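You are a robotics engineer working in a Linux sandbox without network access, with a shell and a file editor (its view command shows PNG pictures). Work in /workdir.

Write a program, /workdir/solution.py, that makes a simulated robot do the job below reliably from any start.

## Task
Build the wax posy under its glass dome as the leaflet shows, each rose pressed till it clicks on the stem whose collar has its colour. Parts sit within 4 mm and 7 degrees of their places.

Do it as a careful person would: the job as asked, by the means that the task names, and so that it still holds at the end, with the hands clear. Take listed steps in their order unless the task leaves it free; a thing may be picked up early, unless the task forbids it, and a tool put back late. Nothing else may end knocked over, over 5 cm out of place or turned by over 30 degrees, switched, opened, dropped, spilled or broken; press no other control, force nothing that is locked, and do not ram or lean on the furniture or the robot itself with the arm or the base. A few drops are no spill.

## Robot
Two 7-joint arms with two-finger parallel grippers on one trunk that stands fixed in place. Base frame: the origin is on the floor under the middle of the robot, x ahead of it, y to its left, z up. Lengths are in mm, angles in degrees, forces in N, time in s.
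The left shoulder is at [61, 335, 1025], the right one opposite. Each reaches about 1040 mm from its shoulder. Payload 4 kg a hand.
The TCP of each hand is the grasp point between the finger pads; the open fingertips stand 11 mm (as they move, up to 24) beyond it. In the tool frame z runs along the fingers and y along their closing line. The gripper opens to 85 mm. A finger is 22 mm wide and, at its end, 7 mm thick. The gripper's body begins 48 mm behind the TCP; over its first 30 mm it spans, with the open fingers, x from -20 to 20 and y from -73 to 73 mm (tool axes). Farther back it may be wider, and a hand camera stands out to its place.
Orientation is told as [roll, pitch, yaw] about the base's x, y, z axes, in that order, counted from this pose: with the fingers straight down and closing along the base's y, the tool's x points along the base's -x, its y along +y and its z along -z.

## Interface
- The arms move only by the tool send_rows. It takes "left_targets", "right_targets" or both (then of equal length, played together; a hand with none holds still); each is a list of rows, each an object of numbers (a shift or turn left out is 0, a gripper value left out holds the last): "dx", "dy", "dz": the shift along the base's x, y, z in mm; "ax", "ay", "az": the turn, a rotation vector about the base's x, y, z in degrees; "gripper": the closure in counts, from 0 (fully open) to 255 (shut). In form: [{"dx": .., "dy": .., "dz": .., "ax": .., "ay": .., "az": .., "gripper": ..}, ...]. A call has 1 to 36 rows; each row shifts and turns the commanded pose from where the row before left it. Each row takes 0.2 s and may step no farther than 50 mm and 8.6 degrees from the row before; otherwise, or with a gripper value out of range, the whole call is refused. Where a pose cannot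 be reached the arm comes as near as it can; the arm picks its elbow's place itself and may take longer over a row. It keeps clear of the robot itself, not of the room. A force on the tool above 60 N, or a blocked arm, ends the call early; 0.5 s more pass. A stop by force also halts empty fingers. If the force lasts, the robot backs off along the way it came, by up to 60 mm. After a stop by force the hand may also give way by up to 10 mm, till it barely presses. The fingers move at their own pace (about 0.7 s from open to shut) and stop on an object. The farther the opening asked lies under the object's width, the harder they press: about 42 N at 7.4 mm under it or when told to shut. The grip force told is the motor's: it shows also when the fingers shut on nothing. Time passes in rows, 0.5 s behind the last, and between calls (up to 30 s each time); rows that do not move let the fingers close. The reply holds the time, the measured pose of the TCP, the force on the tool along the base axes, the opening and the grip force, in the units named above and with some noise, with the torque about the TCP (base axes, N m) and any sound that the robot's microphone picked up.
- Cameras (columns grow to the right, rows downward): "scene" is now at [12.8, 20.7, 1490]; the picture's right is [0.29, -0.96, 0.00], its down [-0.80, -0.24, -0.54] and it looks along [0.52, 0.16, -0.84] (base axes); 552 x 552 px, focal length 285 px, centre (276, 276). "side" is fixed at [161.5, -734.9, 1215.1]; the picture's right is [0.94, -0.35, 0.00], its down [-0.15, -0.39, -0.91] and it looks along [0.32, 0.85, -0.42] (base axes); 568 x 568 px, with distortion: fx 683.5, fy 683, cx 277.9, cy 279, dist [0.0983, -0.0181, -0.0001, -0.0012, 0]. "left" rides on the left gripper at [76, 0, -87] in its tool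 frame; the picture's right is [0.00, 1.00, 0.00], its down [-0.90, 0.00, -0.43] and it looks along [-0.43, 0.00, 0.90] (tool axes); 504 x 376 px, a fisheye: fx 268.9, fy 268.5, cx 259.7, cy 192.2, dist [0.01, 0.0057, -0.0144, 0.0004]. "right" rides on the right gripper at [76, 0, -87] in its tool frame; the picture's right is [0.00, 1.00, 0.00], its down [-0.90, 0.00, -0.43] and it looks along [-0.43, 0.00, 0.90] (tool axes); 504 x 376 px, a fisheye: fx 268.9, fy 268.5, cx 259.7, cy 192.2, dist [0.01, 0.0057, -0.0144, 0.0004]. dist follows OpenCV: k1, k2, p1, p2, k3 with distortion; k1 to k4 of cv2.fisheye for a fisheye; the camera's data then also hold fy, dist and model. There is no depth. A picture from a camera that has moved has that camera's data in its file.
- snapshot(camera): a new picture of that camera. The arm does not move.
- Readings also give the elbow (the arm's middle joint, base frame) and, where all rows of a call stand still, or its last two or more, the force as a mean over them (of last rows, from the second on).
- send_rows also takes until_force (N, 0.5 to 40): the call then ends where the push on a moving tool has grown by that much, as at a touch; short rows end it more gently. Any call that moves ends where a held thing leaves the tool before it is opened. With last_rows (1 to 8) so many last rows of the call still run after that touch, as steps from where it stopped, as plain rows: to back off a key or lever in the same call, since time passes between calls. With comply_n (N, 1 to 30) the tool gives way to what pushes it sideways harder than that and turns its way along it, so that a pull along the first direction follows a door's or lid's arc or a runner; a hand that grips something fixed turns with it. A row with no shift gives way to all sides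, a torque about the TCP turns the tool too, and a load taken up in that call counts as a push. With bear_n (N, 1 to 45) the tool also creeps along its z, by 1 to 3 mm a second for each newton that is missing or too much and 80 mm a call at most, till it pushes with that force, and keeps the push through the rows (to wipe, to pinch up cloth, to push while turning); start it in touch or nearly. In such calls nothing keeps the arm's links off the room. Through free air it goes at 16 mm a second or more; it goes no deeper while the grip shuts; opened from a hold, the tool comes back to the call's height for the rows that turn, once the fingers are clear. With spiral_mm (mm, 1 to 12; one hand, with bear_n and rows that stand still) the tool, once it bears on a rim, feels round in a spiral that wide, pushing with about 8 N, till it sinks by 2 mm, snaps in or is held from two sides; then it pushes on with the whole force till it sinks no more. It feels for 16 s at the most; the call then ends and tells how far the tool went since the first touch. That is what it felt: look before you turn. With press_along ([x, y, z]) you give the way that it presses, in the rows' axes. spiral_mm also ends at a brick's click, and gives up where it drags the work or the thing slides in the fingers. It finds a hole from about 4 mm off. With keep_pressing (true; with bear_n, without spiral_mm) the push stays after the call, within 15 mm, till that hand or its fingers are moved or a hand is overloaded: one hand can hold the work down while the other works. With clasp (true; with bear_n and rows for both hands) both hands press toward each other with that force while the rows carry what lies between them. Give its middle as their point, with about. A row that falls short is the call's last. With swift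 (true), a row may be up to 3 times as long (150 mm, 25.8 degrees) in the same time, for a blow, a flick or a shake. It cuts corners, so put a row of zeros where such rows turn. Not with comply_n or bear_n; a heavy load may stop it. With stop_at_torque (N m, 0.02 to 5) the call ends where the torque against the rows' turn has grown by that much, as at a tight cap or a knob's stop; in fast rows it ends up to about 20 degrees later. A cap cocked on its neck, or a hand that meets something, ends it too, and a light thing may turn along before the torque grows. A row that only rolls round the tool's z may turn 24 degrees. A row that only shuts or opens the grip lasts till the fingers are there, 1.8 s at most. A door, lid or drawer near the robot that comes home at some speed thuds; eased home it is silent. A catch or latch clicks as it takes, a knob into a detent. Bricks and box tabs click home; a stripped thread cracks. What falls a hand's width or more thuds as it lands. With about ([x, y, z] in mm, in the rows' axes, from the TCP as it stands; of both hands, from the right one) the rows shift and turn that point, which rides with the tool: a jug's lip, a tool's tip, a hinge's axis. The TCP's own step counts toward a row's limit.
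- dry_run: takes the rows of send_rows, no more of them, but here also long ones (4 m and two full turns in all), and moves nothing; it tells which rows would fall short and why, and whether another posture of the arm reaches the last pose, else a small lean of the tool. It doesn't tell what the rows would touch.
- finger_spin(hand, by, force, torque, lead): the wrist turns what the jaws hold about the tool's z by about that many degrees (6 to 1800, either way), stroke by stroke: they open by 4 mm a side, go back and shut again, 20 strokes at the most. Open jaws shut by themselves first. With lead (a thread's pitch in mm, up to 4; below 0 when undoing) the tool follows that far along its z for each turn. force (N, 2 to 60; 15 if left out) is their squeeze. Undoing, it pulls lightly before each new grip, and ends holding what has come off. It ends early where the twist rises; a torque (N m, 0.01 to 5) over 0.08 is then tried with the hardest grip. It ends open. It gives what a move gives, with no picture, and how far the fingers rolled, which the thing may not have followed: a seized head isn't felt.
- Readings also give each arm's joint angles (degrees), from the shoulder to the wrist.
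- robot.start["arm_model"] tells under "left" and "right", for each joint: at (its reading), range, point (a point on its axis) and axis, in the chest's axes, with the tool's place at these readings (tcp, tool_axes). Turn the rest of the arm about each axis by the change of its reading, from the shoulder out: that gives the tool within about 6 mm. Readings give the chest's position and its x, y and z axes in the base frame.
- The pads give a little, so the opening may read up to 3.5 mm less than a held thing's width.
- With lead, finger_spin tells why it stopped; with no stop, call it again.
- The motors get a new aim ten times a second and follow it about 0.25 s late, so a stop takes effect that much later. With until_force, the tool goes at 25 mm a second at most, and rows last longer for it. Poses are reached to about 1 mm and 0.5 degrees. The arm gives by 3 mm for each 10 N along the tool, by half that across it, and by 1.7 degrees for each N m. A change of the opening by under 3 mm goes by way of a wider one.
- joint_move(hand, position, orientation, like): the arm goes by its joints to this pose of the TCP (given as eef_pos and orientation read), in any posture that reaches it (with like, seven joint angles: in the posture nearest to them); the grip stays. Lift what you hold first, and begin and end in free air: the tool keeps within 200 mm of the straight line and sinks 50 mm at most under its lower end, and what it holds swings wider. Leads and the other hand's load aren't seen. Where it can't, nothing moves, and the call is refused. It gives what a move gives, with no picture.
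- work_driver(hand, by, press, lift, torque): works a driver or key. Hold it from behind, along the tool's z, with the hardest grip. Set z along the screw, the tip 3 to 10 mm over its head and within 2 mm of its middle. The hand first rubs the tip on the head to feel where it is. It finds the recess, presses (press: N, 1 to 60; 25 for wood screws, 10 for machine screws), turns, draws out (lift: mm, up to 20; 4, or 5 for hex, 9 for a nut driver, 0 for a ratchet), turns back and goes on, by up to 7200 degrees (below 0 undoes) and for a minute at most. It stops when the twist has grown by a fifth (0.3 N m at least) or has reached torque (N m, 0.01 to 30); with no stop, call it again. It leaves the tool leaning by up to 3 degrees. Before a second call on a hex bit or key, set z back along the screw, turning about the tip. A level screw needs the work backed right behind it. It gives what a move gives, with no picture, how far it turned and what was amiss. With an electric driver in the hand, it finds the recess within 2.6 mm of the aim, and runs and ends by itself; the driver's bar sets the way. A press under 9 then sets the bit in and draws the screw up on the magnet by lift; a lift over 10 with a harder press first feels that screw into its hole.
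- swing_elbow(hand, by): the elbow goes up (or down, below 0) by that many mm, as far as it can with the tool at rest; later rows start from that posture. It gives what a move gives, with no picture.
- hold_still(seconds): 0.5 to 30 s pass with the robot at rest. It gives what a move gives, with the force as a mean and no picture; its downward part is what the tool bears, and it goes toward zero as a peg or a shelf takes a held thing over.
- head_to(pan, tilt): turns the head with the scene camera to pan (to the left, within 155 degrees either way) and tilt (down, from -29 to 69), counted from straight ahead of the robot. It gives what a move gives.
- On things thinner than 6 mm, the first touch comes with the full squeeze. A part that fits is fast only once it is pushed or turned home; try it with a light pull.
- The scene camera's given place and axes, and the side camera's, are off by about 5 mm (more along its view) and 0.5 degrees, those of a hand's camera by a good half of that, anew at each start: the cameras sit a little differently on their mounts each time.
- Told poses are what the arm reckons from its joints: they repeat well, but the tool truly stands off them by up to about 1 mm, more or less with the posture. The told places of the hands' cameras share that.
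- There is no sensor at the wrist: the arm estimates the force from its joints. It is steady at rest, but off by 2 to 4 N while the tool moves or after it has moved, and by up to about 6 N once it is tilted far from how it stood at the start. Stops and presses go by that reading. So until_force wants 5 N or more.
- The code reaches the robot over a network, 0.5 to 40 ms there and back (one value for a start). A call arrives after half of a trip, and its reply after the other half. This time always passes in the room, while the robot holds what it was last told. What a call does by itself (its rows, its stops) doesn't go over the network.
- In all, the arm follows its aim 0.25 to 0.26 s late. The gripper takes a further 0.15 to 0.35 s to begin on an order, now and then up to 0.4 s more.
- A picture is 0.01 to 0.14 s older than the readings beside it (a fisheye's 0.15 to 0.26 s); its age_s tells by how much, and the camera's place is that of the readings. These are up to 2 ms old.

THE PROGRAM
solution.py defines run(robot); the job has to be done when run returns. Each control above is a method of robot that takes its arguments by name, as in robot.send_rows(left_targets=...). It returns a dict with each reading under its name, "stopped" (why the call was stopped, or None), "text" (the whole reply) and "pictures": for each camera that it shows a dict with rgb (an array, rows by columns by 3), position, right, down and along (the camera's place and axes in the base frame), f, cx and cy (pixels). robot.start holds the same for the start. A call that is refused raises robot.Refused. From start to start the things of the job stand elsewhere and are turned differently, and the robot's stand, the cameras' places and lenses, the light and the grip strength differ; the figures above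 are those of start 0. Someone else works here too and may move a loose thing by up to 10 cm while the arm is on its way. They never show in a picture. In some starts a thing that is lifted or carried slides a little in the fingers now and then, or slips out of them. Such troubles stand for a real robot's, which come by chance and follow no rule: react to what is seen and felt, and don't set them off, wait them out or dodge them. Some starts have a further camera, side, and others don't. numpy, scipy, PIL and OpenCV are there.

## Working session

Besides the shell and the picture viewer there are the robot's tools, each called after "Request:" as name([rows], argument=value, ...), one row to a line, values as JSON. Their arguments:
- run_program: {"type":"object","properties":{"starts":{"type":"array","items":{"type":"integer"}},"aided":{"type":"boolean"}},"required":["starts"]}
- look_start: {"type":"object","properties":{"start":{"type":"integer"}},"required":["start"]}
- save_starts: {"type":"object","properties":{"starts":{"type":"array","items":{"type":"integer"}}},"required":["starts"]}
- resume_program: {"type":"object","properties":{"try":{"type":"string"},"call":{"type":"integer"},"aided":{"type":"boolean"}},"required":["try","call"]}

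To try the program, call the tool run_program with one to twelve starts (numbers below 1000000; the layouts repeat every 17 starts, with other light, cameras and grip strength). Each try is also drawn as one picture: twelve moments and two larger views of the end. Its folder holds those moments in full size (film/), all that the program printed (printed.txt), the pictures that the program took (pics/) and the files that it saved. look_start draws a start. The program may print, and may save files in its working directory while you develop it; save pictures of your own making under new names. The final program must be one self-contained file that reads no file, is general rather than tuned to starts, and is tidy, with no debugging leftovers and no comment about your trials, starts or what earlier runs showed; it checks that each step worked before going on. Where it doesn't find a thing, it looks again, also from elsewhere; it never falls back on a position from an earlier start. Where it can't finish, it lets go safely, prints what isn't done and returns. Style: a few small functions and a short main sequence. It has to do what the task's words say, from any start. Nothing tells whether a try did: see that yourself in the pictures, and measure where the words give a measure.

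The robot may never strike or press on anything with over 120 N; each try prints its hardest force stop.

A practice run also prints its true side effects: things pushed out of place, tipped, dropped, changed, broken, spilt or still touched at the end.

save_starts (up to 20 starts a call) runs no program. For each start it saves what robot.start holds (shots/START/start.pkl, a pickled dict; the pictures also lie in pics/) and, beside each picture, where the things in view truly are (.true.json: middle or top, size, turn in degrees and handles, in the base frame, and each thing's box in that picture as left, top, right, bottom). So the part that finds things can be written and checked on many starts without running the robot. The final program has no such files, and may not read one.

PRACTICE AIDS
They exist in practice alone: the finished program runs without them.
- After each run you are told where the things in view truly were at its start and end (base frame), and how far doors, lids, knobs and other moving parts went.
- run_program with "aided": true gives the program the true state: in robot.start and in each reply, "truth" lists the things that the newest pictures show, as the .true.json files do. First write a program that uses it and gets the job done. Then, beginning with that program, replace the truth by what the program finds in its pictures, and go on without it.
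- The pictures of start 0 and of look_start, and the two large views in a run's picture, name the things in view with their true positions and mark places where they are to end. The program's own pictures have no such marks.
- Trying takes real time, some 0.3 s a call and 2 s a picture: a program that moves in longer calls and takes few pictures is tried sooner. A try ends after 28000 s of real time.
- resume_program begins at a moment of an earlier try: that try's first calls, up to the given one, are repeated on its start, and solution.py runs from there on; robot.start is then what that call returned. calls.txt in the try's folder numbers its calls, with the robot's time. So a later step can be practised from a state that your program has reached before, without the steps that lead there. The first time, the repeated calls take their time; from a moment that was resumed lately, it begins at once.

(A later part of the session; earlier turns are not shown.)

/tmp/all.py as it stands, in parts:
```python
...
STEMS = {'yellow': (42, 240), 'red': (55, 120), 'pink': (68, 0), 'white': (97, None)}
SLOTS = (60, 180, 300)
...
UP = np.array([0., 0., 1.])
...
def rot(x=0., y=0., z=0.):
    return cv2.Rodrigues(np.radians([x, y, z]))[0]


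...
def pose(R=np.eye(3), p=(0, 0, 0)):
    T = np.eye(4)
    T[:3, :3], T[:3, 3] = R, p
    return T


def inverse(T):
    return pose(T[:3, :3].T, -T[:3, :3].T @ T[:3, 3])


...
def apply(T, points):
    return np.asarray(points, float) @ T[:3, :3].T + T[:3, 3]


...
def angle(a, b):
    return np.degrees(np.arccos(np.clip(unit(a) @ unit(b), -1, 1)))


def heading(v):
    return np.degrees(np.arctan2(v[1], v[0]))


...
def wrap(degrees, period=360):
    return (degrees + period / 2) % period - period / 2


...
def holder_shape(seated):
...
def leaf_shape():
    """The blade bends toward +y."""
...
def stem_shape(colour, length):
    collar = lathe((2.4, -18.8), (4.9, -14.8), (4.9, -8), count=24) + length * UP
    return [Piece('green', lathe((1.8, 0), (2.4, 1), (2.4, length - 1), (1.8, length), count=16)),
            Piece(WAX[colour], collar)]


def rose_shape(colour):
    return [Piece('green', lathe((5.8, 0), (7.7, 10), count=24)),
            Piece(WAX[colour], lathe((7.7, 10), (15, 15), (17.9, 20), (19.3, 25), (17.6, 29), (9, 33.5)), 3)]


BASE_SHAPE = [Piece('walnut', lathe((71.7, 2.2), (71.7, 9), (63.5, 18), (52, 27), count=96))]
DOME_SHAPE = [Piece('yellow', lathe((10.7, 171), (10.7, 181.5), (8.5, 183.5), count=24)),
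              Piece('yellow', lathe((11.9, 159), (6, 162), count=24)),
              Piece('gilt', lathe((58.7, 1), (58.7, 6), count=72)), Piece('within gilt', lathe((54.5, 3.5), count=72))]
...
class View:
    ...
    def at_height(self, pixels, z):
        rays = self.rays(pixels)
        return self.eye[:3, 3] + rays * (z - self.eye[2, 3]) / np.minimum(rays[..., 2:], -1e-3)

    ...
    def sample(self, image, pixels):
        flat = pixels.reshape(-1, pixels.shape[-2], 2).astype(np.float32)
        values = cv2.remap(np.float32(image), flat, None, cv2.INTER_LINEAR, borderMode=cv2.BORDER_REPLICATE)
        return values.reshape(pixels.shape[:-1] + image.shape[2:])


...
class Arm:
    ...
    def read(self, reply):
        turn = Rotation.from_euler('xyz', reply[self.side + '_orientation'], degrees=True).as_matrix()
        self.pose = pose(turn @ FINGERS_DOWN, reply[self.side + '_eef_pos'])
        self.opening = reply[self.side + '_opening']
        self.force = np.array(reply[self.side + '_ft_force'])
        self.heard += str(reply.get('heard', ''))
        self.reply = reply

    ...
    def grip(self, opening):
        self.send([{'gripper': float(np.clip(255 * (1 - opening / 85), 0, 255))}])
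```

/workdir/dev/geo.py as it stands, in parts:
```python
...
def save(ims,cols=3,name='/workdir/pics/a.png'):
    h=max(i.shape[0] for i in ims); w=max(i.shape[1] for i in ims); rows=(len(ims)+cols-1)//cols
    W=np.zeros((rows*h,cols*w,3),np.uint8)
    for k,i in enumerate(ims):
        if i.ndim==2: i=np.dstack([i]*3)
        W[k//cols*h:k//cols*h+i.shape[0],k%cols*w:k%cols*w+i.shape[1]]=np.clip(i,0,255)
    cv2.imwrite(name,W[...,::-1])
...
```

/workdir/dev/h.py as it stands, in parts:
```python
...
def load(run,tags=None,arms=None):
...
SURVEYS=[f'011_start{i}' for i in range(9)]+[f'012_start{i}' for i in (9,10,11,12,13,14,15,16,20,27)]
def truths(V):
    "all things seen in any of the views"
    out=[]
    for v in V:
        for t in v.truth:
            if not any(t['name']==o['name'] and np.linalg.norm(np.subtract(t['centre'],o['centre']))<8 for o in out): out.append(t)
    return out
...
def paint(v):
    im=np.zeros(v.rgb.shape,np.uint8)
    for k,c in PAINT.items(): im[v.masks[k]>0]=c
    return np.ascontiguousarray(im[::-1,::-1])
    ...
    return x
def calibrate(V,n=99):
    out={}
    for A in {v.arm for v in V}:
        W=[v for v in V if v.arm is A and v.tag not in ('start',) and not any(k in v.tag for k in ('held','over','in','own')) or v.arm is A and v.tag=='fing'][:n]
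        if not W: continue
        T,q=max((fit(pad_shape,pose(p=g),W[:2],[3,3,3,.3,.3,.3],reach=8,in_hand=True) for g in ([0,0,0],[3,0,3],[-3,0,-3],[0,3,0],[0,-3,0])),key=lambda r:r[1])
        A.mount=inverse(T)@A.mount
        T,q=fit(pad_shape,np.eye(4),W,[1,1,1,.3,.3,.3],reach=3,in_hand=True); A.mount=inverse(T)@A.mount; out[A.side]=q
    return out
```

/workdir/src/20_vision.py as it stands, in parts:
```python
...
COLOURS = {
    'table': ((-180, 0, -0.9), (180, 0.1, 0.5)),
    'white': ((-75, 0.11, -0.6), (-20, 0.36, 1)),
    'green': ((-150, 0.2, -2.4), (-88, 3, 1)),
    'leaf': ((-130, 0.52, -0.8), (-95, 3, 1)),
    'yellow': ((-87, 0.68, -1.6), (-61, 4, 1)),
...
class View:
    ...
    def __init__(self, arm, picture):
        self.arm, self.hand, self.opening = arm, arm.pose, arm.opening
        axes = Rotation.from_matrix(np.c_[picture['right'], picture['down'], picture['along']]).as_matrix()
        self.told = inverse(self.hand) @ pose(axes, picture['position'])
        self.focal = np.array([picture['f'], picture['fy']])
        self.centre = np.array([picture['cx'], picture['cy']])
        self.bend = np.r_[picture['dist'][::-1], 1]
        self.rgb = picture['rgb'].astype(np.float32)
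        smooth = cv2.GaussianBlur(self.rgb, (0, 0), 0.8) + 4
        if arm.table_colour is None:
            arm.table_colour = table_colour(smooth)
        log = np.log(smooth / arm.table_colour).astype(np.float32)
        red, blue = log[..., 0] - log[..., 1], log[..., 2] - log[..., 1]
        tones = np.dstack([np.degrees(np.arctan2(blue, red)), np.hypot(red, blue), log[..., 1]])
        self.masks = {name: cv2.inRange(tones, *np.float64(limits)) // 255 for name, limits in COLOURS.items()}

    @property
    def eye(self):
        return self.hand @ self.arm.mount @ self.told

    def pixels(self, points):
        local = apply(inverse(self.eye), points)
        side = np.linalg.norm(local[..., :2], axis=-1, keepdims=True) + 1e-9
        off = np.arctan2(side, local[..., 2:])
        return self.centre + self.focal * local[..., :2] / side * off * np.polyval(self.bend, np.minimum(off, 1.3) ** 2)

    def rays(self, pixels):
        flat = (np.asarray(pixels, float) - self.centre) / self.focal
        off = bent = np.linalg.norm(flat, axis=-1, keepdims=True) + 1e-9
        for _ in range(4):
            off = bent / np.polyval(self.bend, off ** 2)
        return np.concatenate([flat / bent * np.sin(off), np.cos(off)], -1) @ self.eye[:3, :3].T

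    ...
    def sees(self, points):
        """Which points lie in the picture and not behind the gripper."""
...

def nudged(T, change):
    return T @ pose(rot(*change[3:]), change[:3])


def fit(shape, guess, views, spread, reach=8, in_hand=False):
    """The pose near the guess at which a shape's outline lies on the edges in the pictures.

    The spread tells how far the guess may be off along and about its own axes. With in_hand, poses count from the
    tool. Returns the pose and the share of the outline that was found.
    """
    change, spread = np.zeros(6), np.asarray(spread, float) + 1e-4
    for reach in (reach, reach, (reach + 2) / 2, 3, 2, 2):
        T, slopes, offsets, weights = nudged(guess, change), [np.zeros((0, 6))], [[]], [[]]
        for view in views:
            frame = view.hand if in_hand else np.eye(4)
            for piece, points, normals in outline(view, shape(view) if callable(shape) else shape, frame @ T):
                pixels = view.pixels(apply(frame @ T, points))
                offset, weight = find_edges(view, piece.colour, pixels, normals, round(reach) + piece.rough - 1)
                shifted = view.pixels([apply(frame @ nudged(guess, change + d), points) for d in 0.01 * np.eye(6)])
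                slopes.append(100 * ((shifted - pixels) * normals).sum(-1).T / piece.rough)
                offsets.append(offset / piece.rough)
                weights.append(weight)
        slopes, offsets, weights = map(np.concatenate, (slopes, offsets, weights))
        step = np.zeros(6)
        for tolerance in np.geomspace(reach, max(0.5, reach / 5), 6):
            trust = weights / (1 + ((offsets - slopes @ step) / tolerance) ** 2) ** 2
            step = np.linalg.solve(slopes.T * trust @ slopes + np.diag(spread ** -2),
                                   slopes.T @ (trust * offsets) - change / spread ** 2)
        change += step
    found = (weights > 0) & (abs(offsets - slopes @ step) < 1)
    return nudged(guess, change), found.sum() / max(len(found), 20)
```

```bash
cd /workdir && cat dev/layouts.py; head -c 5000 truth.txt; ls runs/011_start0 runs/011_start0/* | head -50
```

```text
import re,numpy as np
def load():
    L={}
    for ln in open('/workdir/truth.txt'):
        if ln.startswith('=='): cur=L.setdefault(int(ln.split()[2]),[]); continue
        m=re.match(r'\s+(.*?) (\[.*?\]) (\[.*?\]) (\S+) (\S+) (\[.*\])',ln)
        if m: cur.append(dict(name=m[1],c=np.array(eval(m[2])),size=eval(m[3]),yaw=float(m[4]),tilt=float(m[5])))
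    return L
== start 0 [450.8, 90.9, 1039.7] [478.8, -258.8, 1070.9] [0.1, 0.1, 0.0] [0.0, -0.1, -0.1] [16.7, 57.0] [0.0, 0.0, 1024.8] {'scene': ((552, 552), 285.2), 'right': ((376, 504), 268.9), 'left': ((376, 504), 268.9), 'side': ((568, 568), 683.5)} [  12.8   20.7 1490. ]
    glass dome [400.0, 353.0, 831.0] [117.0, 117.0, 183.0] 123.0 0 [740.0, 923.0]
    green stem holder [296.0, 169.0, 756.0] [92.0, 92.0, 32.0] -112.0 0 [740.0, 772.0]
    leaflet [634.0, 70.0, 888.0] [420.0, 115.0, 296.0] -90.0 0 [740.0, 1036.0]
    long stem [459.0, -61.0, 784.0] [10.0, 10.0, 68.0] -90.0 0 [750.0, 818.0]
    medium stem [459.0, -101.0, 777.0] [10.0, 10.0, 55.0] -90.0 0 [750.0, 805.0]
    pink wax rose [344.0, -129.0, 767.0] [39.0, 38.0, 34.0] 18.0 0 [750.0, 784.0]
    red wax rose [334.0, 13.0, 757.0] [39.0, 38.0, 34.0] -61.0 0 [740.0, 774.0]
    short stem [459.0, -21.0, 771.0] [10.0, 10.0, 42.0] -90.0 0 [750.0, 792.0]
    stem rest [459.0, -81.0, 752.0] [160.0, 40.0, 24.0] -90.0 0 [740.0, 764.0]
    tall stem [459.0, -141.0, 798.0] [10.0, 10.0, 97.0] -90.0 0 [750.0, 847.0]
    walnut base [450.0, 100.0, 753.0] [144.0, 144.0, 27.0] -90.0 0 [740.0, 767.0]
    wax leaf [298.0, -172.0, 743.0] [23.0, 19.0, 48.0] 12.0 73 [726.0, 759.0]
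    wax leaf [334.0, -186.0, 743.0] [23.0, 19.0, 48.0] 94.0 73 [726.0, 759.0]
    wax leaf [614.0, -176.0, 743.0] [23.0, 19.0, 48.0] -28.0 73 [726.0, 759.0]
    white wax rose [368.0, -63.0, 767.0] [39.0, 38.0, 34.0] 138.0 0 [750.0, 784.0]
    yellow wax rose [499.0, -200.0, 757.0] [39.0, 38.0, 34.0] -104.0 0 [740.0, 774.0]
== start 1 [483.3, 248.3, 1030.2] [423.3, -179.2, 1062.2] [0.0, 0.0, -0.1] [0.1, 0.0, 0.1] [14.1, 62.7] [-0.0, 0.2, 1024.9] {'scene': ((552, 552), 272.2), 'right': ((376, 504), 268.9), 'left': ((376, 504), 268.9), 'side': ((568, 568), 690.2)} [   7.1   15.9 1483.1]
    glass dome [431.0, 387.0, 831.0] [117.0, 117.0, 183.0] -145.0 0 [740.0, 923.0]
    green stem holder [309.0, 73.0, 756.0] [92.0, 92.0, 32.0] 164.0 0 [740.0, 772.0]
    leaflet [632.0, 9.0, 888.0] [420.0, 115.0, 296.0] -87.0 0 [740.0, 1036.0]
    long stem [460.0, -107.0, 784.0] [10.0, 10.0, 68.0] -91.0 0 [750.0, 818.0]
    medium stem [459.0, -147.0, 777.0] [10.0, 10.0, 55.0] -91.0 0 [750.0, 805.0]
    pink wax rose [330.0, -249.0, 757.0] [39.0, 38.0, 34.0] -52.0 0 [740.0, 774.0]
    red wax rose [317.0, -23.0, 757.0] [39.0, 38.0, 34.0] 163.0 0 [740.0, 774.0]
    rose rest [350.0, -140.0, 749.0] [110.0, 110.0, 18.0] -90.0 0 [740.0, 758.0]
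    short stem [460.0, -67.0, 771.0] [10.0, 10.0, 42.0] -91.0 0 [750.0, 792.0]
    stem rest [459.0, -127.0, 752.0] [160.0, 40.0, 24.0] -91.0 0 [740.0, 764.0]
    tall stem [458.0, -187.0, 798.0] [10.0, 10.0, 97.0] -91.0 0 [750.0, 847.0]
    wax leaf [414.0, -246.0, 743.0] [23.0, 19.0, 48.0] 17.0 73 [726.0, 759.0]
    wax leaf [417.0, 215.0, 743.0] [23.0, 19.0, 48.0] 20.0 73 [726.0, 759.0]
    wax leaf [528.0, -27.0, 743.0] [23.0, 19.0, 48.0] -8.0 73 [726.0, 759.0]
    white wax rose [490.0, 259.0, 757.0] [39.0, 38.0, 34.0] -36.0 0 [740.0, 774.0]
    yellow wax rose [632.0, -255.0, 757.0] [39.0, 38.0, 34.0] -63.0 0 [740.0, 774.0]
== start 2 [451.0, 88.0, 1072.0] [541.5, -385.5, 1034.0] [0.0, 0.0, 0.0] [-0.1, 0.0, 0.1] [3.3, 57.3] [-0.1, 0.0, 1024.8] {'scene': ((552, 552), 275.3), 'right': ((376, 504), 268.9), 'left': ((376, 504), 268.9), 'side': ((568, 568), 625.6)} [  15.5    4.1 1489.6]
    glass dome [570.0, 217.0, 831.0] [117.0, 117.0, 183.0] 164.0 0 [740.0, 923.0]
    green stem holder [419.0, 199.0, 756.0] [92.0, 92.0, 32.0] -180.0 0 [740.0, 772.0]
    leaflet [739.0, 38.0, 888.0] [420.0, 115.0, 296.0] -91.0 0 [740.0, 1036.0]
    long stem [560.0, -125.0, 784.0] [10.0, 10.0, 68.0] -90.0 0 [750.0, 818.0]
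    medium stem [560.0, -165.0, 777.0] [10.0, 10.0, 55.0] -90.0 0 [750.0, 805.0]
    pink wax rose [418.0, -34.0, 757.0] [39.0, 38.0, 34.0] -164.0 0 [740.0, 774.0]
    red wax rose [459.0, -190.0, 767.0] [39.0, 38.0, 34.0] 50.0 0 [750.0, 784.0]
    rose rest [459.0, -172.0, 749.0] [110.0, 110.0, 18.0] -98.0 0 [740.0, 758.0]
    short stem [560.0, -85.0, 771.0] [10.0, 10.0, 42.0] -90.0 0 [750.0, 792.0]
    tall stem [560.0, -205.0, 798.0] [10.0, 10.0, 97.0] -90.0 0 [750.0, 847.0]
    walnut base [550.0, 50.0, 753.0] [144.0, 144.0, 27.0] -90.0 0 [740.0, 767.0]
    wax leaf [431.0, 93.0, 743.0] [23.0, 19.0, 48.0] -15.0 73 [726.0, 759.0]
    wax leaf [611.0, -275.0, 743.0] [23.0, 19.0, 48.0] -132.0 73 [726.0, 759.0]
    wax leaf [643.0, -228.0, 743.0] [23.0, 19.0, 48.0] 21.0 73 [726.0, 759.0]
    white wax rose [377.0, -159.0, 757.0] [39.0, 38.0, 34.0] 8.0 0 [740.0, 774.0]
    yellow wax rose [454.0, -274.0, 757.0] [39.0, 38.0, 34.0] 13.0 0 [740.0, 774.0]
== start 3 [420.8, 185.8, 1084.6] [498.8, -216.6, 1038.0] [0.0, 0.0, 0.0] [0.0, -0.5, 0.4] [7.4, 47.6] [0.1, -0.0, 1024.8] {'scene': ((552, 552), 284.2), 'right': ((376, 504), 268.9), 'left': ((376, 504), 268.9), 'side': ((568, 568), 530.3)} [  24.9   10.6 1502.6]
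    glass dome [629.0, 332.0, 831.0] [117.0, 117.0, 183.0] -141.0 runs/011_start0/calls.txt
runs/011_start0/film.png
runs/011_start0/log.pkl
runs/011_start0/printed.txt
runs/011_start0/solution.py

runs/011_start0:
calls.txt
film
film.png
log.pkl
pics
printed.txt
solution.py

runs/011_start0/film:
00_0s.png
01_8s.png
02_14s.png
03_14s.png
04_20s.png
05_26s.png
06_32s.png
07_38s.png
08_43s.png
09_43s.png
10_48s.png
11_49s.png

runs/011_start0/pics:
000_left.json
000_left.png
000_right.json
000_right.png
000_scene.json
000_scene.png
000_side.json
000_side.png
008_right.json
008_right.png
012_right.json
012_right.png
015_right.json
015_right.png
019_right.json
019_right.png
022_right.json
022_right.png
026_right.json
026_right.png
```

View /workdir/start0/pics/000_scene.png

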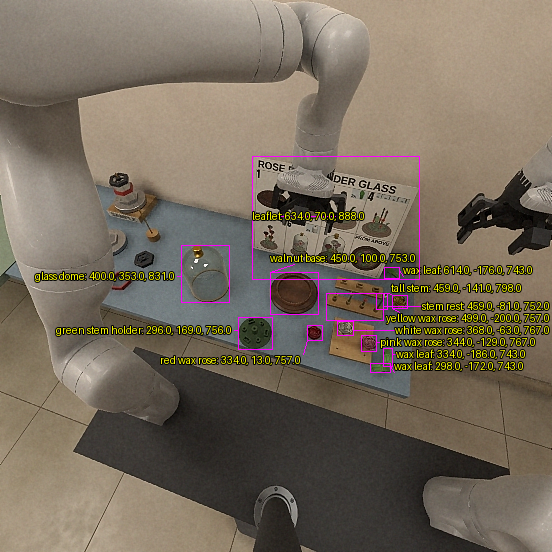

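```bash
cd /workdir && python3 - <<'E'
import re
s=open('src/20_vision.py').read()
s=s.replace('''def nudged(T, change):
    return T @ pose(rot(*change[3:]), change[:3])


def fit(shape, guess, views, spread, reach=8, in_hand=False):
    """The pose near the guess at which a shape's outline lies on the edges in the pictures.

    The spread tells how far the guess may be off along and about its own axes. With in_hand, poses count from the
    tool. Returns the pose and the share of the outline that was found.
    """
    change, spread = np.zeros(6), np.asarray(spread, float) + 1e-4
''','''def fit(shape, guess, views, spread, axes=None, reach=8, in_hand=False):
    """The pose near the guess at which a shape's outline lies on the edges in the pictures.

    The spread tells how far the guess may be off along and about the given axes, or else its own. With in_hand,
    poses count from the tool. Returns the pose and the share of the outline that was found.
    """
    def nudged(change):
        return axes @ pose(rot(*change[3:]), change[:3]) @ local

    axes = guess if axes is None else axes
    local, change, spread = inverse(axes) @ guess, np.zeros(6), np.asarray(spread, float) + 1e-4
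''')
s=s.replace("nudged(guess, change + d)","nudged(change + d)").replace("nudged(guess, change)","nudged(change)")
s=s.rstrip()+'''


def overlap(shape, T, views):
    """How well a shape, painted into the pictures, matches their colours: from 0 to 1."""
    scores = []
    for view in views:
        pieces = [(piece.colour, apply(T, piece.corners)) for piece in shape if piece.colour in COLOURS]
        pieces.sort(key=lambda piece: -np.linalg.norm(piece[1].mean(0) - view.eye[:3, 3]))
        hulls = [cv2.convexHull(view.pixels(corners).round().astype(np.int32)) for _, corners in pieces]
        x, y, w, h = cv2.boundingRect(np.vstack(hulls))
        window = np.s_[max(y - 6, 0):max(y + h + 6, 0), max(x - 6, 0):max(x + w + 6, 0)]
        painted, colours = np.zeros(view.rgb.shape[:2], np.uint8), sorted({colour for colour, _ in pieces})
        for (colour, _), hull in zip(pieces, hulls):
            cv2.fillConvexPoly(painted, hull, colours.index(colour) + 1)
        painted, free = painted[window], view.free[window]
        if (painted * free).any():
            near = cv2.dilate(painted, np.ones((11, 11))) * free > 0
            pairs = [((painted == i + 1)[near], view.masks[colour][window][near] > 0) for i, colour in enumerate(colours)]
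            both, either = np.sqrt([((a & b).sum(), (a | b).sum()) for a, b in pairs]).sum(0)
            scores.append((both / either) ** 2)
    return np.mean(scores) if scores else 0.


def calibrate(arm, views):
    """Corrects the camera's told place on the hand by where it sees the finger pads."""
    guesses = [pose(p=shift) for shift in ((0, 0, 0), (3, 0, 3), (-3, 0, -3), (0, 3, 0), (0, -3, 0))]
    fits = [fit(pad_shape, guess, views[:2], [3, 3, 3, .3, .3, .3], in_hand=True) for guess in guesses]
    arm.mount = inverse(max(fits, key=lambda found: found[1])[0]) @ arm.mount
    arm.mount = inverse(fit(pad_shape, np.eye(4), views, [1, 1, 1, .3, .3, .3], reach=3, in_hand=True)[0]) @ arm.mount
'''
s=s.replace('''COLOURS.items()}

    @property''','''COLOURS.items()}
        height, width = self.rgb.shape[:2]
        coarse = np.dstack(np.meshgrid(np.arange(2, width, 4), np.arange(2, height, 4)))
        self.free = cv2.resize(np.uint8(self.sees(self.eye[:3, 3] + 500 * self.rays(coarse))), (width, height))

    @property''')
open('src/20_vision.py','w').write(s)
h=open('dev/h.py').read()
h=h.replace("def calibrate(V,n=99):","def nudged(T,change): return T@pose(rot(*change[3:]),change[:3])\ndef calib(V,n=99):")
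open('dev/h.py','w').write(h)
E
cat > dev/t3.py <<'E'
exec(open('/workdir/dev/h.py').read())
for run in SURVEYS:
    V=load(run); tr=truths(V); b=[t for t in tr if t['name']=='walnut base'][0]; B=np.array(b['centre'])
    if run==SURVEYS[0]: print(b)
    print(run,B,b.get('turn'),'|',' '.join('%s(%d,%d)'%(''.join(w[0] for w in t['name'].split()),*(np.array(t['centre'])-B)[:2]) for t in sorted(tr,key=lambda t:t['name']) if any(k in t['name'] for k in ('dome','holder','leaf','rose')) and 'rest' not in t['name']))
print({t['name'] for t in tr})
E
python3 dev/t3.py
```

```text
{'name': 'walnut base', 'centre': [450.0, 100.0, 753.0], 'size': [144.0, 144.0, 27.0], 'yaw': -90.0, 'tilt': 0, 'foot_top_z': [740.0, 767.0]}
011_start0 [450. 100. 753.] None | gd(-50,253) gsh(-154,69) l(184,-30) pwr(-106,-229) rwr(-116,-87) wl(164,-276) wl(-152,-272) wl(-116,-286) wwr(-82,-163) ywr(49,-300)
011_start1 [450.  50. 753.] None | gd(-19,337) gsh(-141,23) l(182,-41) pwr(-120,-299) rwr(-133,-73) wl(-36,-296) wl(-33,165) wl(78,-77) wwr(40,209) ywr(182,-305)
011_start2 [550.  50. 753.] None | gd(20,167) gsh(-131,149) l(189,-12) pwr(-132,-84) rwr(-91,-240) wl(61,-325) wl(93,-278) wl(-119,43) wwr(-173,-209) ywr(-96,-324)
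011_start3 [600.  50. 753.] None | gd(29,282) gsh(-154,189) l(182,-32) pwr(1,-312) rwr(-65,-299) wl(-130,-15) wl(-122,91) wl(209,-336) wwr(79,-306) ywr(-136,-160)
011_start4 [450.  50. 753.] None | gd(5,298) gsh(-78,143) l(189,-47) pwr(-117,-221) rwr(-118,-77) wl(36,-306) wl(198,-317) wl(-58,-262) wwr(-133,-2) ywr(-152,-294)
011_start5 [450. 100. 753.] None | gd(14,215) gsh(-127,262) l(185,-6) pwr(-73,-187) rwr(-165,-304) wl(-134,148) wl(-78,-82) wl(54,-290) wwr(-141,-72) ywr(-69,-287)
011_start6 [450.  50. 753.] None | gd(28,186) gsh(-121,268) l(180,9) pwr(38,-314) rwr(-120,104) wl(83,-284) wl(-19,-307) wl(59,-158) wwr(-121,4) ywr(-108,-322)
011_start7 [450. 100. 753.] None | gd(44,171) gsh(-107,227) l(184,-30) pwr(-21,-320) rwr(-112,-79) wl(-161,-4) wl(64,-175) wl(141,-315) wwr(-138,-296) ywr(-180,-101)
011_start8 [500.  50. 753.] None | gd(4,236) gsh(-139,-11) l(186,-15) pwr(39,-324) rwr(-175,-253) wl(-64,-106) wl(-50,-306) wl(118,-145) wwr(-163,-159) ywr(-91,-302)
012_start9 [550.  50. 753.] None | gd(8,198) gsh(-150,136) l(188,-32) pwr(-160,-93) rwr(-96,-291) wl(107,-96) wl(101,-150) wl(73,-270) wwr(-60,-118) ywr(1,-324)
012_start10 [600.  50. 753.] None | gd(13,198) gsh(-171,57) l(187,-9) pwr(-157,-178) rwr(-164,-282) wl(104,-280) wl(206,-317) wl(107,-315) wwr(-93,-297) ywr(-155,-41)
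012_start11 [550. -50. 753.] None | gd(48,160) gsh(-124,181) l(184,-30) pwr(-95,-200) rwr(-155,-61) wl(-134,-16) wl(-110,-320) wl(-42,-317) wwr(-78,-124) ywr(-154,89)
012_start12 [450.  50. 753.] None | gd(23,334) gsh(-107,142) l(179,7) pwr(-99,-296) rwr(-76,-112) wl(-35,125) wl(36,134) wl(183,-270) wwr(-138,18) ywr(-165,-170)
012_start13 [450.   0. 753.] None | gd(9,285) gsh(-153,162) l(185,-22) pwr(-145,-112) rwr(-109,-297) wl(-34,-323) wl(-148,69) wl(65,-128) wwr(-137,-35) ywr(-175,-206)
012_start14 [600.   0. 753.] None | gd(-15,293) gsh(-159,55) l(189,-37) pwr(-169,-223) rwr(-93,-288) wl(-121,-81) wl(20,153) wl(-50,129) wwr(-166,-75) ywr(15,-317)
012_start15 [400. 100. 753.] None | gd(80,305) gsh(-78,208) l(173,-21) pwr(-157,-306) rwr(-154,-62) wl(-61,128) wl(-66,-329) wl(69,-284) wwr(-104,-239) ywr(-142,81)
012_start16 [500.  50. 753.] None | gd(20,293) gsh(-140,254) l(185,-34) pwr(-172,-139) rwr(-136,-299) wl(14,153) wl(-15,-307) wl(-60,-327) wwr(-139,41) ywr(-142,-79)
012_start20 [600.  50. 753.] None | gd(29,282) gsh(-154,189) l(182,-32) pwr(1,-312) rwr(-65,-299) wl(-130,-15) wl(-122,91) wl(209,-337) wwr(79,-306) ywr(-136,-160)
012_start27 [600.  50. 753.] None | gd(13,198) gsh(-171,57) l(187,-9) pwr(-157,-178) rwr(-164,-282) wl(104,-280) wl(206,-317) wl(107,-315) wwr(-93,-297) ywr(-155,-41)
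{'red collar', 'red wax rose', 'glass dome', 'leaf rest', 'wax leaf', 'brass wick pin', 'tall stem', 'green stem holder', 'short stem', 'black centring cap', 'leaflet', 'walnut base', 'pink wax rose', 'yellow wax rose', 'white wax rose', 'rose rest', 'medium stem', 'long stem', 'stem rest'}
```

```bash
cd /workdir && cat > src/40_scene.py <<'E'
# ---------------------------------------------------------------- the parts, and finding them

class Part:
    """A piece of the kit. It is found by a patch of colour of known radius round its mark, and held at its grip."""

    def __init__(self, name, shape, colour, mark, radius, tilts=(0,), turns=(0,)):
        self.name, self.shape, self.tilts, self.turns = name, shape, tilts, turns
        self.colour, self.mark, self.radius = colour, np.array(mark, float), radius
        self.corners = np.vstack([piece.corners for piece in shape])
        self.pose, self.done = None, False

    def lying(self, tilt, turn, spot, floor):
        """The pose in which the part rests on a floor of that height with its mark over the spot."""
        R = rot(z=turn) @ rot(x=-tilt)
        return pose(R, np.r_[spot[:2] - (R @ self.mark)[:2], floor - (self.corners @ R[2]).min()])


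def patches(part, views, heights, allowed):
    """Places, the likeliest first, at which all views show a patch of the part's colour and size."""
    masks = [cv2.morphologyEx(view.masks[part.colour], cv2.MORPH_CLOSE, np.ones((3, 3))) for view in views]
    depths = [cv2.distanceTransform(mask, cv2.DIST_L2, 5) for mask in masks]
    spots = [np.zeros((0, 3))]
    for view, depth in zip(views, depths):
        peaks = np.argwhere((depth == cv2.dilate(depth, np.ones((7, 7)))) & (depth * view.free > 1.5))[:, ::-1]
        spots += [view.at_height(peaks, z) for z in heights]
    spots = np.vstack(spots)
    spots = spots[allowed(spots)]
    if not len(spots):
        return []
    votes, voters = 0, 0.5
    for view, depth in zip(views, depths):
        pixels = view.pixels(spots)
        size = view.sample(depth, pixels) * np.linalg.norm(spots - view.eye[:3, 3], axis=1) / view.focal[0] / part.radius
        free = view.sample(view.free, pixels)
        votes, voters = votes + free * np.minimum(size, 1 / (size ** 2 + 1e-6)), voters + free
    score, best = votes / voters, []
    while score.max() > 0.15 and len(best) < 6:
        best.append(spots[score.argmax()])
        score[np.linalg.norm((spots - best[-1])[:, :2], axis=1) < max(part.radius, 12)] = 0
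    return best


def settle(part, guess, views, reach=8):
    """Fits a part that lies about, and tells how well it then matches the pictures."""
    lying = guess[2, 2] < 0.99
    tilt = 3 if lying else 1.5 if len(part.tilts) > 1 else 0.2
    spread = [4, 4, 3, tilt, tilt, 10 if lying or len(part.turns) > 1 else 0]
    T, share = fit(part.shape, guess, views, spread, pose(p=apply(guess, part.mark)), reach)
    return 0.7 * overlap(part.shape, T, views) + 0.3 * share, T


def recognise(part, views, floors, allowed):
    """Scores and poses of what may be the part in these views, the best first."""
    ways = [(tilt, floor) for tilt in part.tilts for floor in floors]
    heights = np.array([apply(part.lying(tilt, 0, UP, floor), part.mark)[2] for tilt, floor in ways])
    found = []
    for spot in patches(part, views, heights, allowed):
        near = sorted((view for view in views if view.sees(spot[None])[0]),
                      key=lambda view: np.linalg.norm(view.eye[:3, 3] - spot))[:4]
        guesses = []
        for (tilt, floor), height in zip(ways, heights):
            if abs(height - spot[2]) < 12:
                poses = [part.lying(tilt, turn, spot, floor) for turn in (range(0, 360, 20) if tilt % 180 else part.turns)]
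                guesses += [max(poses, key=lambda T: overlap(part.shape, T, near))] if tilt else poses
        guesses = [T for T in guesses if overlap(part.shape, T, near) > 0.2]
        found += sorted((settle(part, T, near) for T in guesses), key=lambda match: -match[0])[:1]
    return sorted(found, key=lambda match: -match[0])


def kit():
    stems = [Part(c + ' stem', stem_shape(c, length), c, (0, 0, length - 12), 4.9, (0, 87)) for c, (length, _) in STEMS.items()]
    roses = [Part(c + ' rose', rose_shape(c), c, (0, 0, 23), 18, (0, 60)) for c in STEMS]
    leaves = [Part('leaf', leaf_shape(), 'leaf', (0, 3, 33), 10, (73, -90)) for _ in SLOTS]
    return [Part('base', BASE_SHAPE, 'walnut', (0, 0, 18), 68),
            Part('holder', holder_shape(False), 'green', (0, 0, 8), 46, turns=range(0, 120, 20)),
            *leaves, *stems, *roses, Part('dome', DOME_SHAPE, 'yellow', (0, 0, 174), 11)]
E
cat > dev/t4.py <<'E'
exec(open('/workdir/dev/h.py').read())
NAMES={'base':'walnut base','holder':'green stem holder','leaf':'wax leaf','dome':'glass dome','yellow stem':'short stem','red stem':'medium stem','pink stem':'long stem','white stem':'tall stem',**{c+' rose':c+' wax rose' for c in STEMS}}
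def centre(part,T):
    return apply(T,(0,6,24) if part.name=='leaf' else (0,0,part.corners[:,2].max()/2))
if __name__=='__main__':
  for run in [SURVEYS[int(a)] for a in sys.argv[1:]]:
    V=load(run); tr=truths(V); V=[v for v in V if v.tag=='survey']; t0=time.time()
    for A in {v.arm for v in V}: calibrate(A,[v for v in V if v.arm is A])
    B=np.array([t for t in tr if t['name']=='walnut base'][0]['centre']); print(run,round(time.time()-t0,1))
    def allowed(p):
        d=p-B; return (d[:,0]>-200)&(d[:,0]<240)&(d[:,1]>-350)&(d[:,1]<460)&~((d[:,0]>128)&(abs(d[:,1]+25)<215))
    for part in kit()[:3]+kit()[5:]:
        t0=time.time(); F=recognise(part,V,(740,750),allowed); out=[]
        for s,T in F[:5 if part.name=='leaf' else 2]:
            c=centre(part,T); t=min((t for t in tr if t['name']==NAMES[part.name]),key=lambda t:np.linalg.norm(c-t['centre'])); e=c-t['centre']
            if np.linalg.norm(e)>15: out.append('%.2f FALSE%s'%(s,(c-B).round().astype(int)))
            else: out.append('%.2f %s t%d/%d'%(s,e.round().astype(int),angle(T[:3,2],UP),t['tilt'])+(' y%d'%wrap(heading(T[:3,0])-t['yaw']) if part.name=='leaf' else ' y%d'%wrap(heading(T[:3,0])-t['yaw']-90,120) if part.name=='holder' else ''))
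        print('  %-12s %.1fs'%(part.name,time.time()-t0),' | '.join(out))
E
python3 dev/t4.py 0 9
```

```text
011_start0 0.5
  base         0.1s 0.90 [ 2 -1  2] t0/0
  holder       4.4s 0.86 [2 0 0] t0/0 y0 | 0.21 FALSE[-149 -267    1]
  leaf         1.1s 0.82 [2 0 1] t71/73 y1 | 0.80 [ 2 -1 -1] t72/73 y0 | 0.75 [ 2  0 -1] t71/73 y0 | 0.75 [ 1  0 -1] t72/73 y0 | 0.59 [ 4 -3  0] t72/73 y-171
  yellow stem  0.1s 0.26 [ 1 -1  0] t0/0
  red stem     0.0s 
  pink stem    0.1s 0.32 [ 1 -1  2] t0/0
  white stem   0.1s 
  yellow rose  0.3s 0.74 [ 7 -4  5] t60/0 | 0.73 [4 1 9] t61/0
  red rose     0.2s 0.92 [2 0 1] t0/0
  pink rose    0.1s 0.95 [ 2 -1  1] t0/0
  white rose   0.7s 0.88 [1 0 0] t0/0 | 0.64 FALSE[ 140 -224    4]
  dome         0.3s 0.88 [0 0 1] t0/0 | 0.88 [0 0 1] t0/0
012_start9 0.5
  base         0.1s 0.97 [ 0  0 -1] t0/0
  holder       2.3s 0.94 [0 1 0] t0/0 y0
  leaf         1.1s 0.86 [-1 -1  0] t71/73 y0 | 0.79 [ 0 -3 -4] t73/85 y8 | 0.74 [-4 -3  0] t71/85 y8 | 0.71 [-7 -3 11] t88/73 y179 | 0.68 [ 2  1 -5] t72/60 y-9
  yellow stem  0.1s 0.30 [-2 -1 -3] t0/0
  red stem     0.0s 
  pink stem    0.1s 0.33 [-1 -1  1] t0/0
  white stem   0.1s 
  yellow rose  0.3s 0.85 [ 6 -5 -1] t60/0
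  red rose     0.2s 0.95 [-1  0  0] t0/0
  pink rose    0.2s 0.95 [-1  0  0] t0/0
  white rose   0.8s 0.85 [-1  0  1] t59/57 | 0.52 FALSE[ 134 -223   12]
  dome         0.4s 0.88 [0 1 0] t0/0 | 0.88 [0 1 0] t0/0
```

```bash
cd /workdir && cat > dev/t5.py <<'E'
exec(open('/workdir/dev/t4.py').read().split("if __name__")[0])
def crop(v,c,half,S):
    u,w=v.pixels(np.array(c,float)).round().astype(int); M=np.array([[S,0,-(u-half)*S],[0,S,-(w-half)*S]],float); n=(2*half*S,)*2
    return [np.ascontiguousarray(cv2.warpAffine(im,M,n,flags=cv2.INTER_NEAREST)[::-1,::-1]) for im in (gam(v.rgb,0.7),paint(v)[::-1,::-1].copy())]
if __name__=='__main__':
  ims=[]
  for a in sys.argv[4:]:
    V=load(SURVEYS[int(a)]); tr=truths(V); V=[v for v in V if v.tag=='survey']
    for A in {v.arm for v in V}: calibrate(A,[v for v in V if v.arm is A])
    c=np.array([t for t in tr if t['name']==sys.argv[1]][0]['centre'])
    W=sorted((v for v in V if v.sees(c[None])[0]),key=lambda v:np.linalg.norm(v.eye[:3,3]-c))[:3]
    for v in W: ims+=crop(v,c,int(sys.argv[2]),int(sys.argv[3]))
  save(ims,6)
E
python3 dev/t5.py 'yellow wax rose' 28 4 0 9 3 5 && cp pics/a.png pics/b.png && python3 dev/t5.py 'stem rest' 80 2 0 9 3
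```

```text
(no output)
```

View /workdir/pics/b.png

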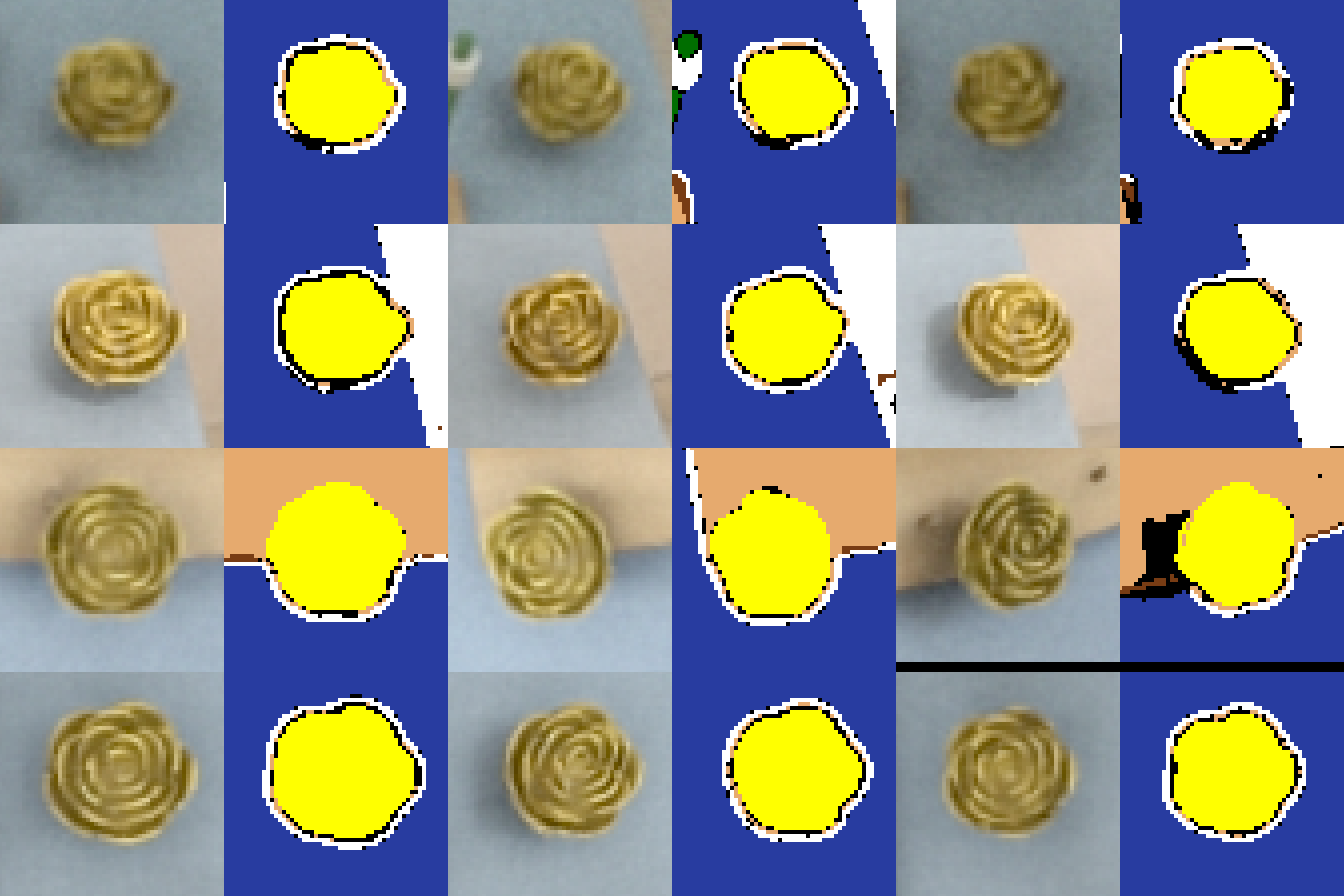

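View /workdir/pics/a.png

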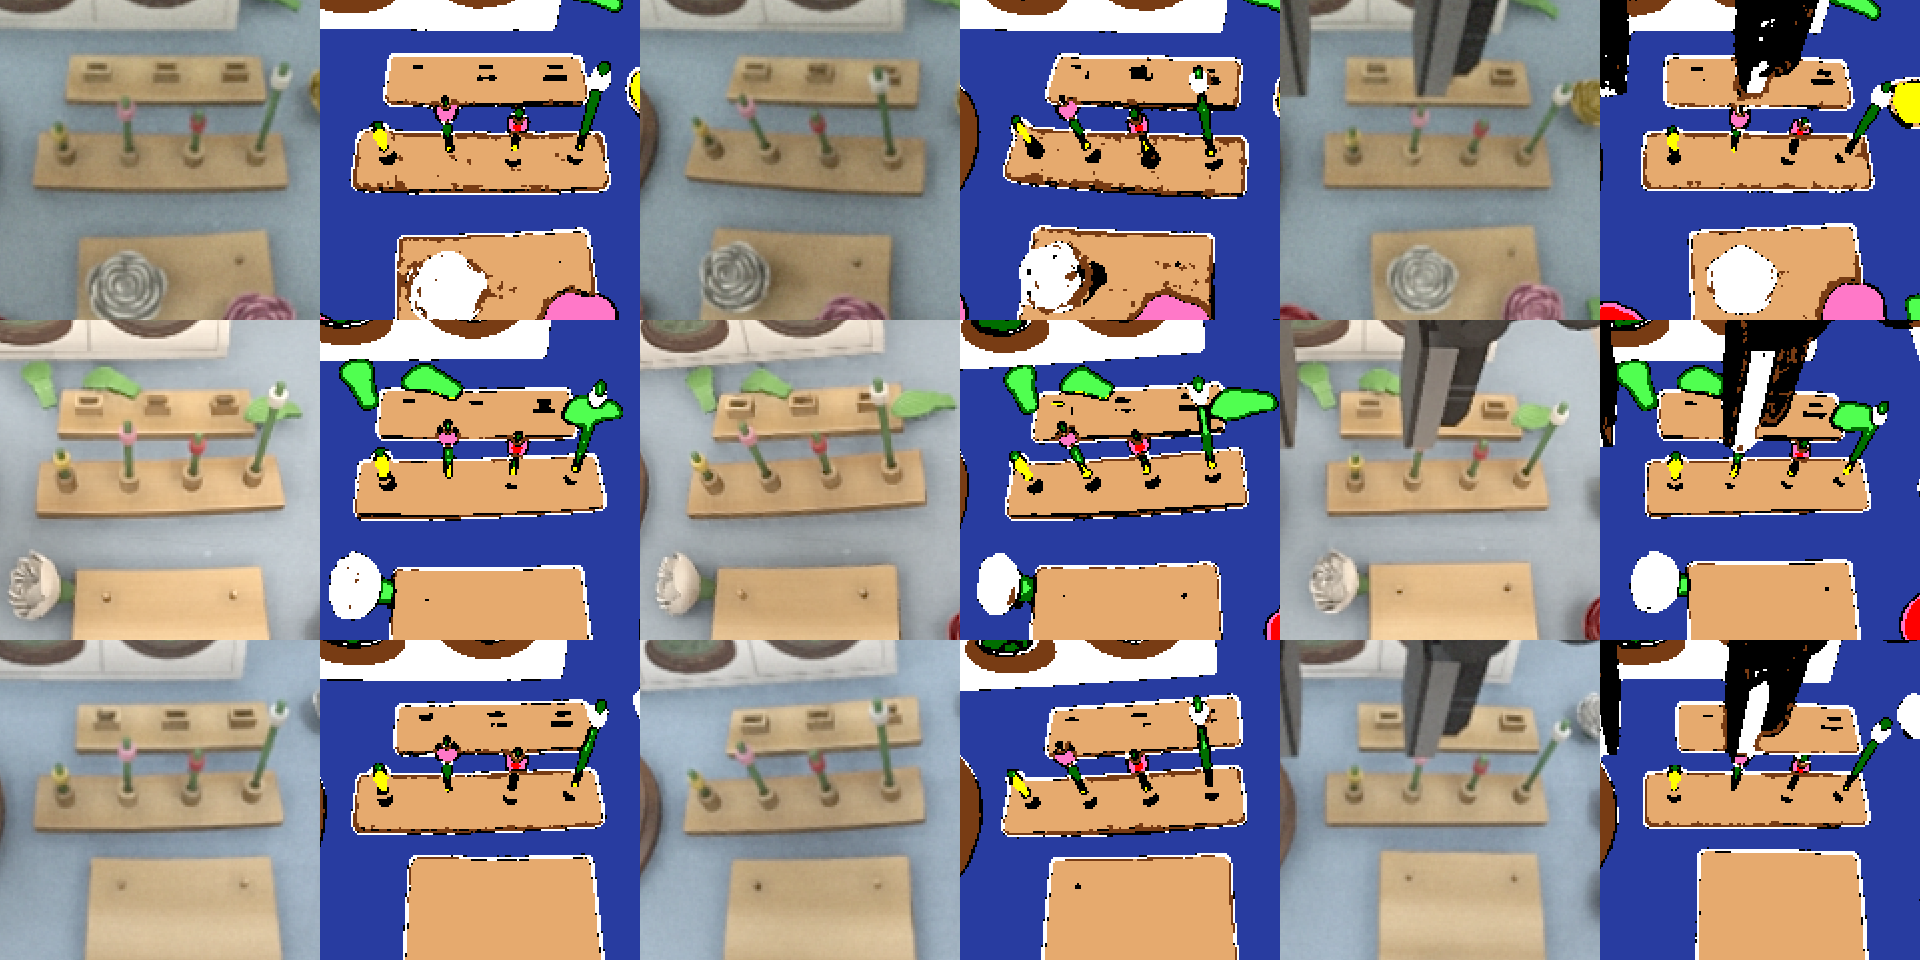

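```bash
cd /workdir && cat > dev/t6.py <<'E'
exec(open('/workdir/dev/t5.py').read().rsplit("if __name__",1)[0])
def remask(v,s,k,s2):
    sm=cv2.GaussianBlur(v.rgb,(0,0),s); sm=np.maximum(sm+k*(sm-cv2.GaussianBlur(sm,(0,0),s2)),0)+4
    log=np.log(sm/v.arm.table_colour).astype(np.float32); red,blue=log[...,0]-log[...,1],log[...,2]-log[...,1]
    t=np.dstack([np.degrees(np.arctan2(blue,red)),np.hypot(red,blue),log[...,1]])
    v.masks={n:cv2.inRange(t,*np.float64(l))//255 for n,l in COLOURS.items()}
ims=[]
for a in (0,9,5):
    V=load(SURVEYS[a]); tr=truths(V); V=[v for v in V if v.tag=='survey']
    c=np.array([t for t in tr if t['name']=='stem rest'][0]['centre'])+[10,0,20]
    v=sorted((v for v in V if v.sees(c[None])[0]),key=lambda v:np.linalg.norm(v.eye[:3,3]-c))[0]
    ims+=[i[100:380] for i in crop(v,c,80,3)]
    for p in ((0.5,0,1),(0.8,1.5,1.2)):
        remask(v,*p); ims+=[crop(v,c,80,3)[1][100:380]]
save(ims,4)
E
python3 dev/t6.py
```

```text
(no output)
```

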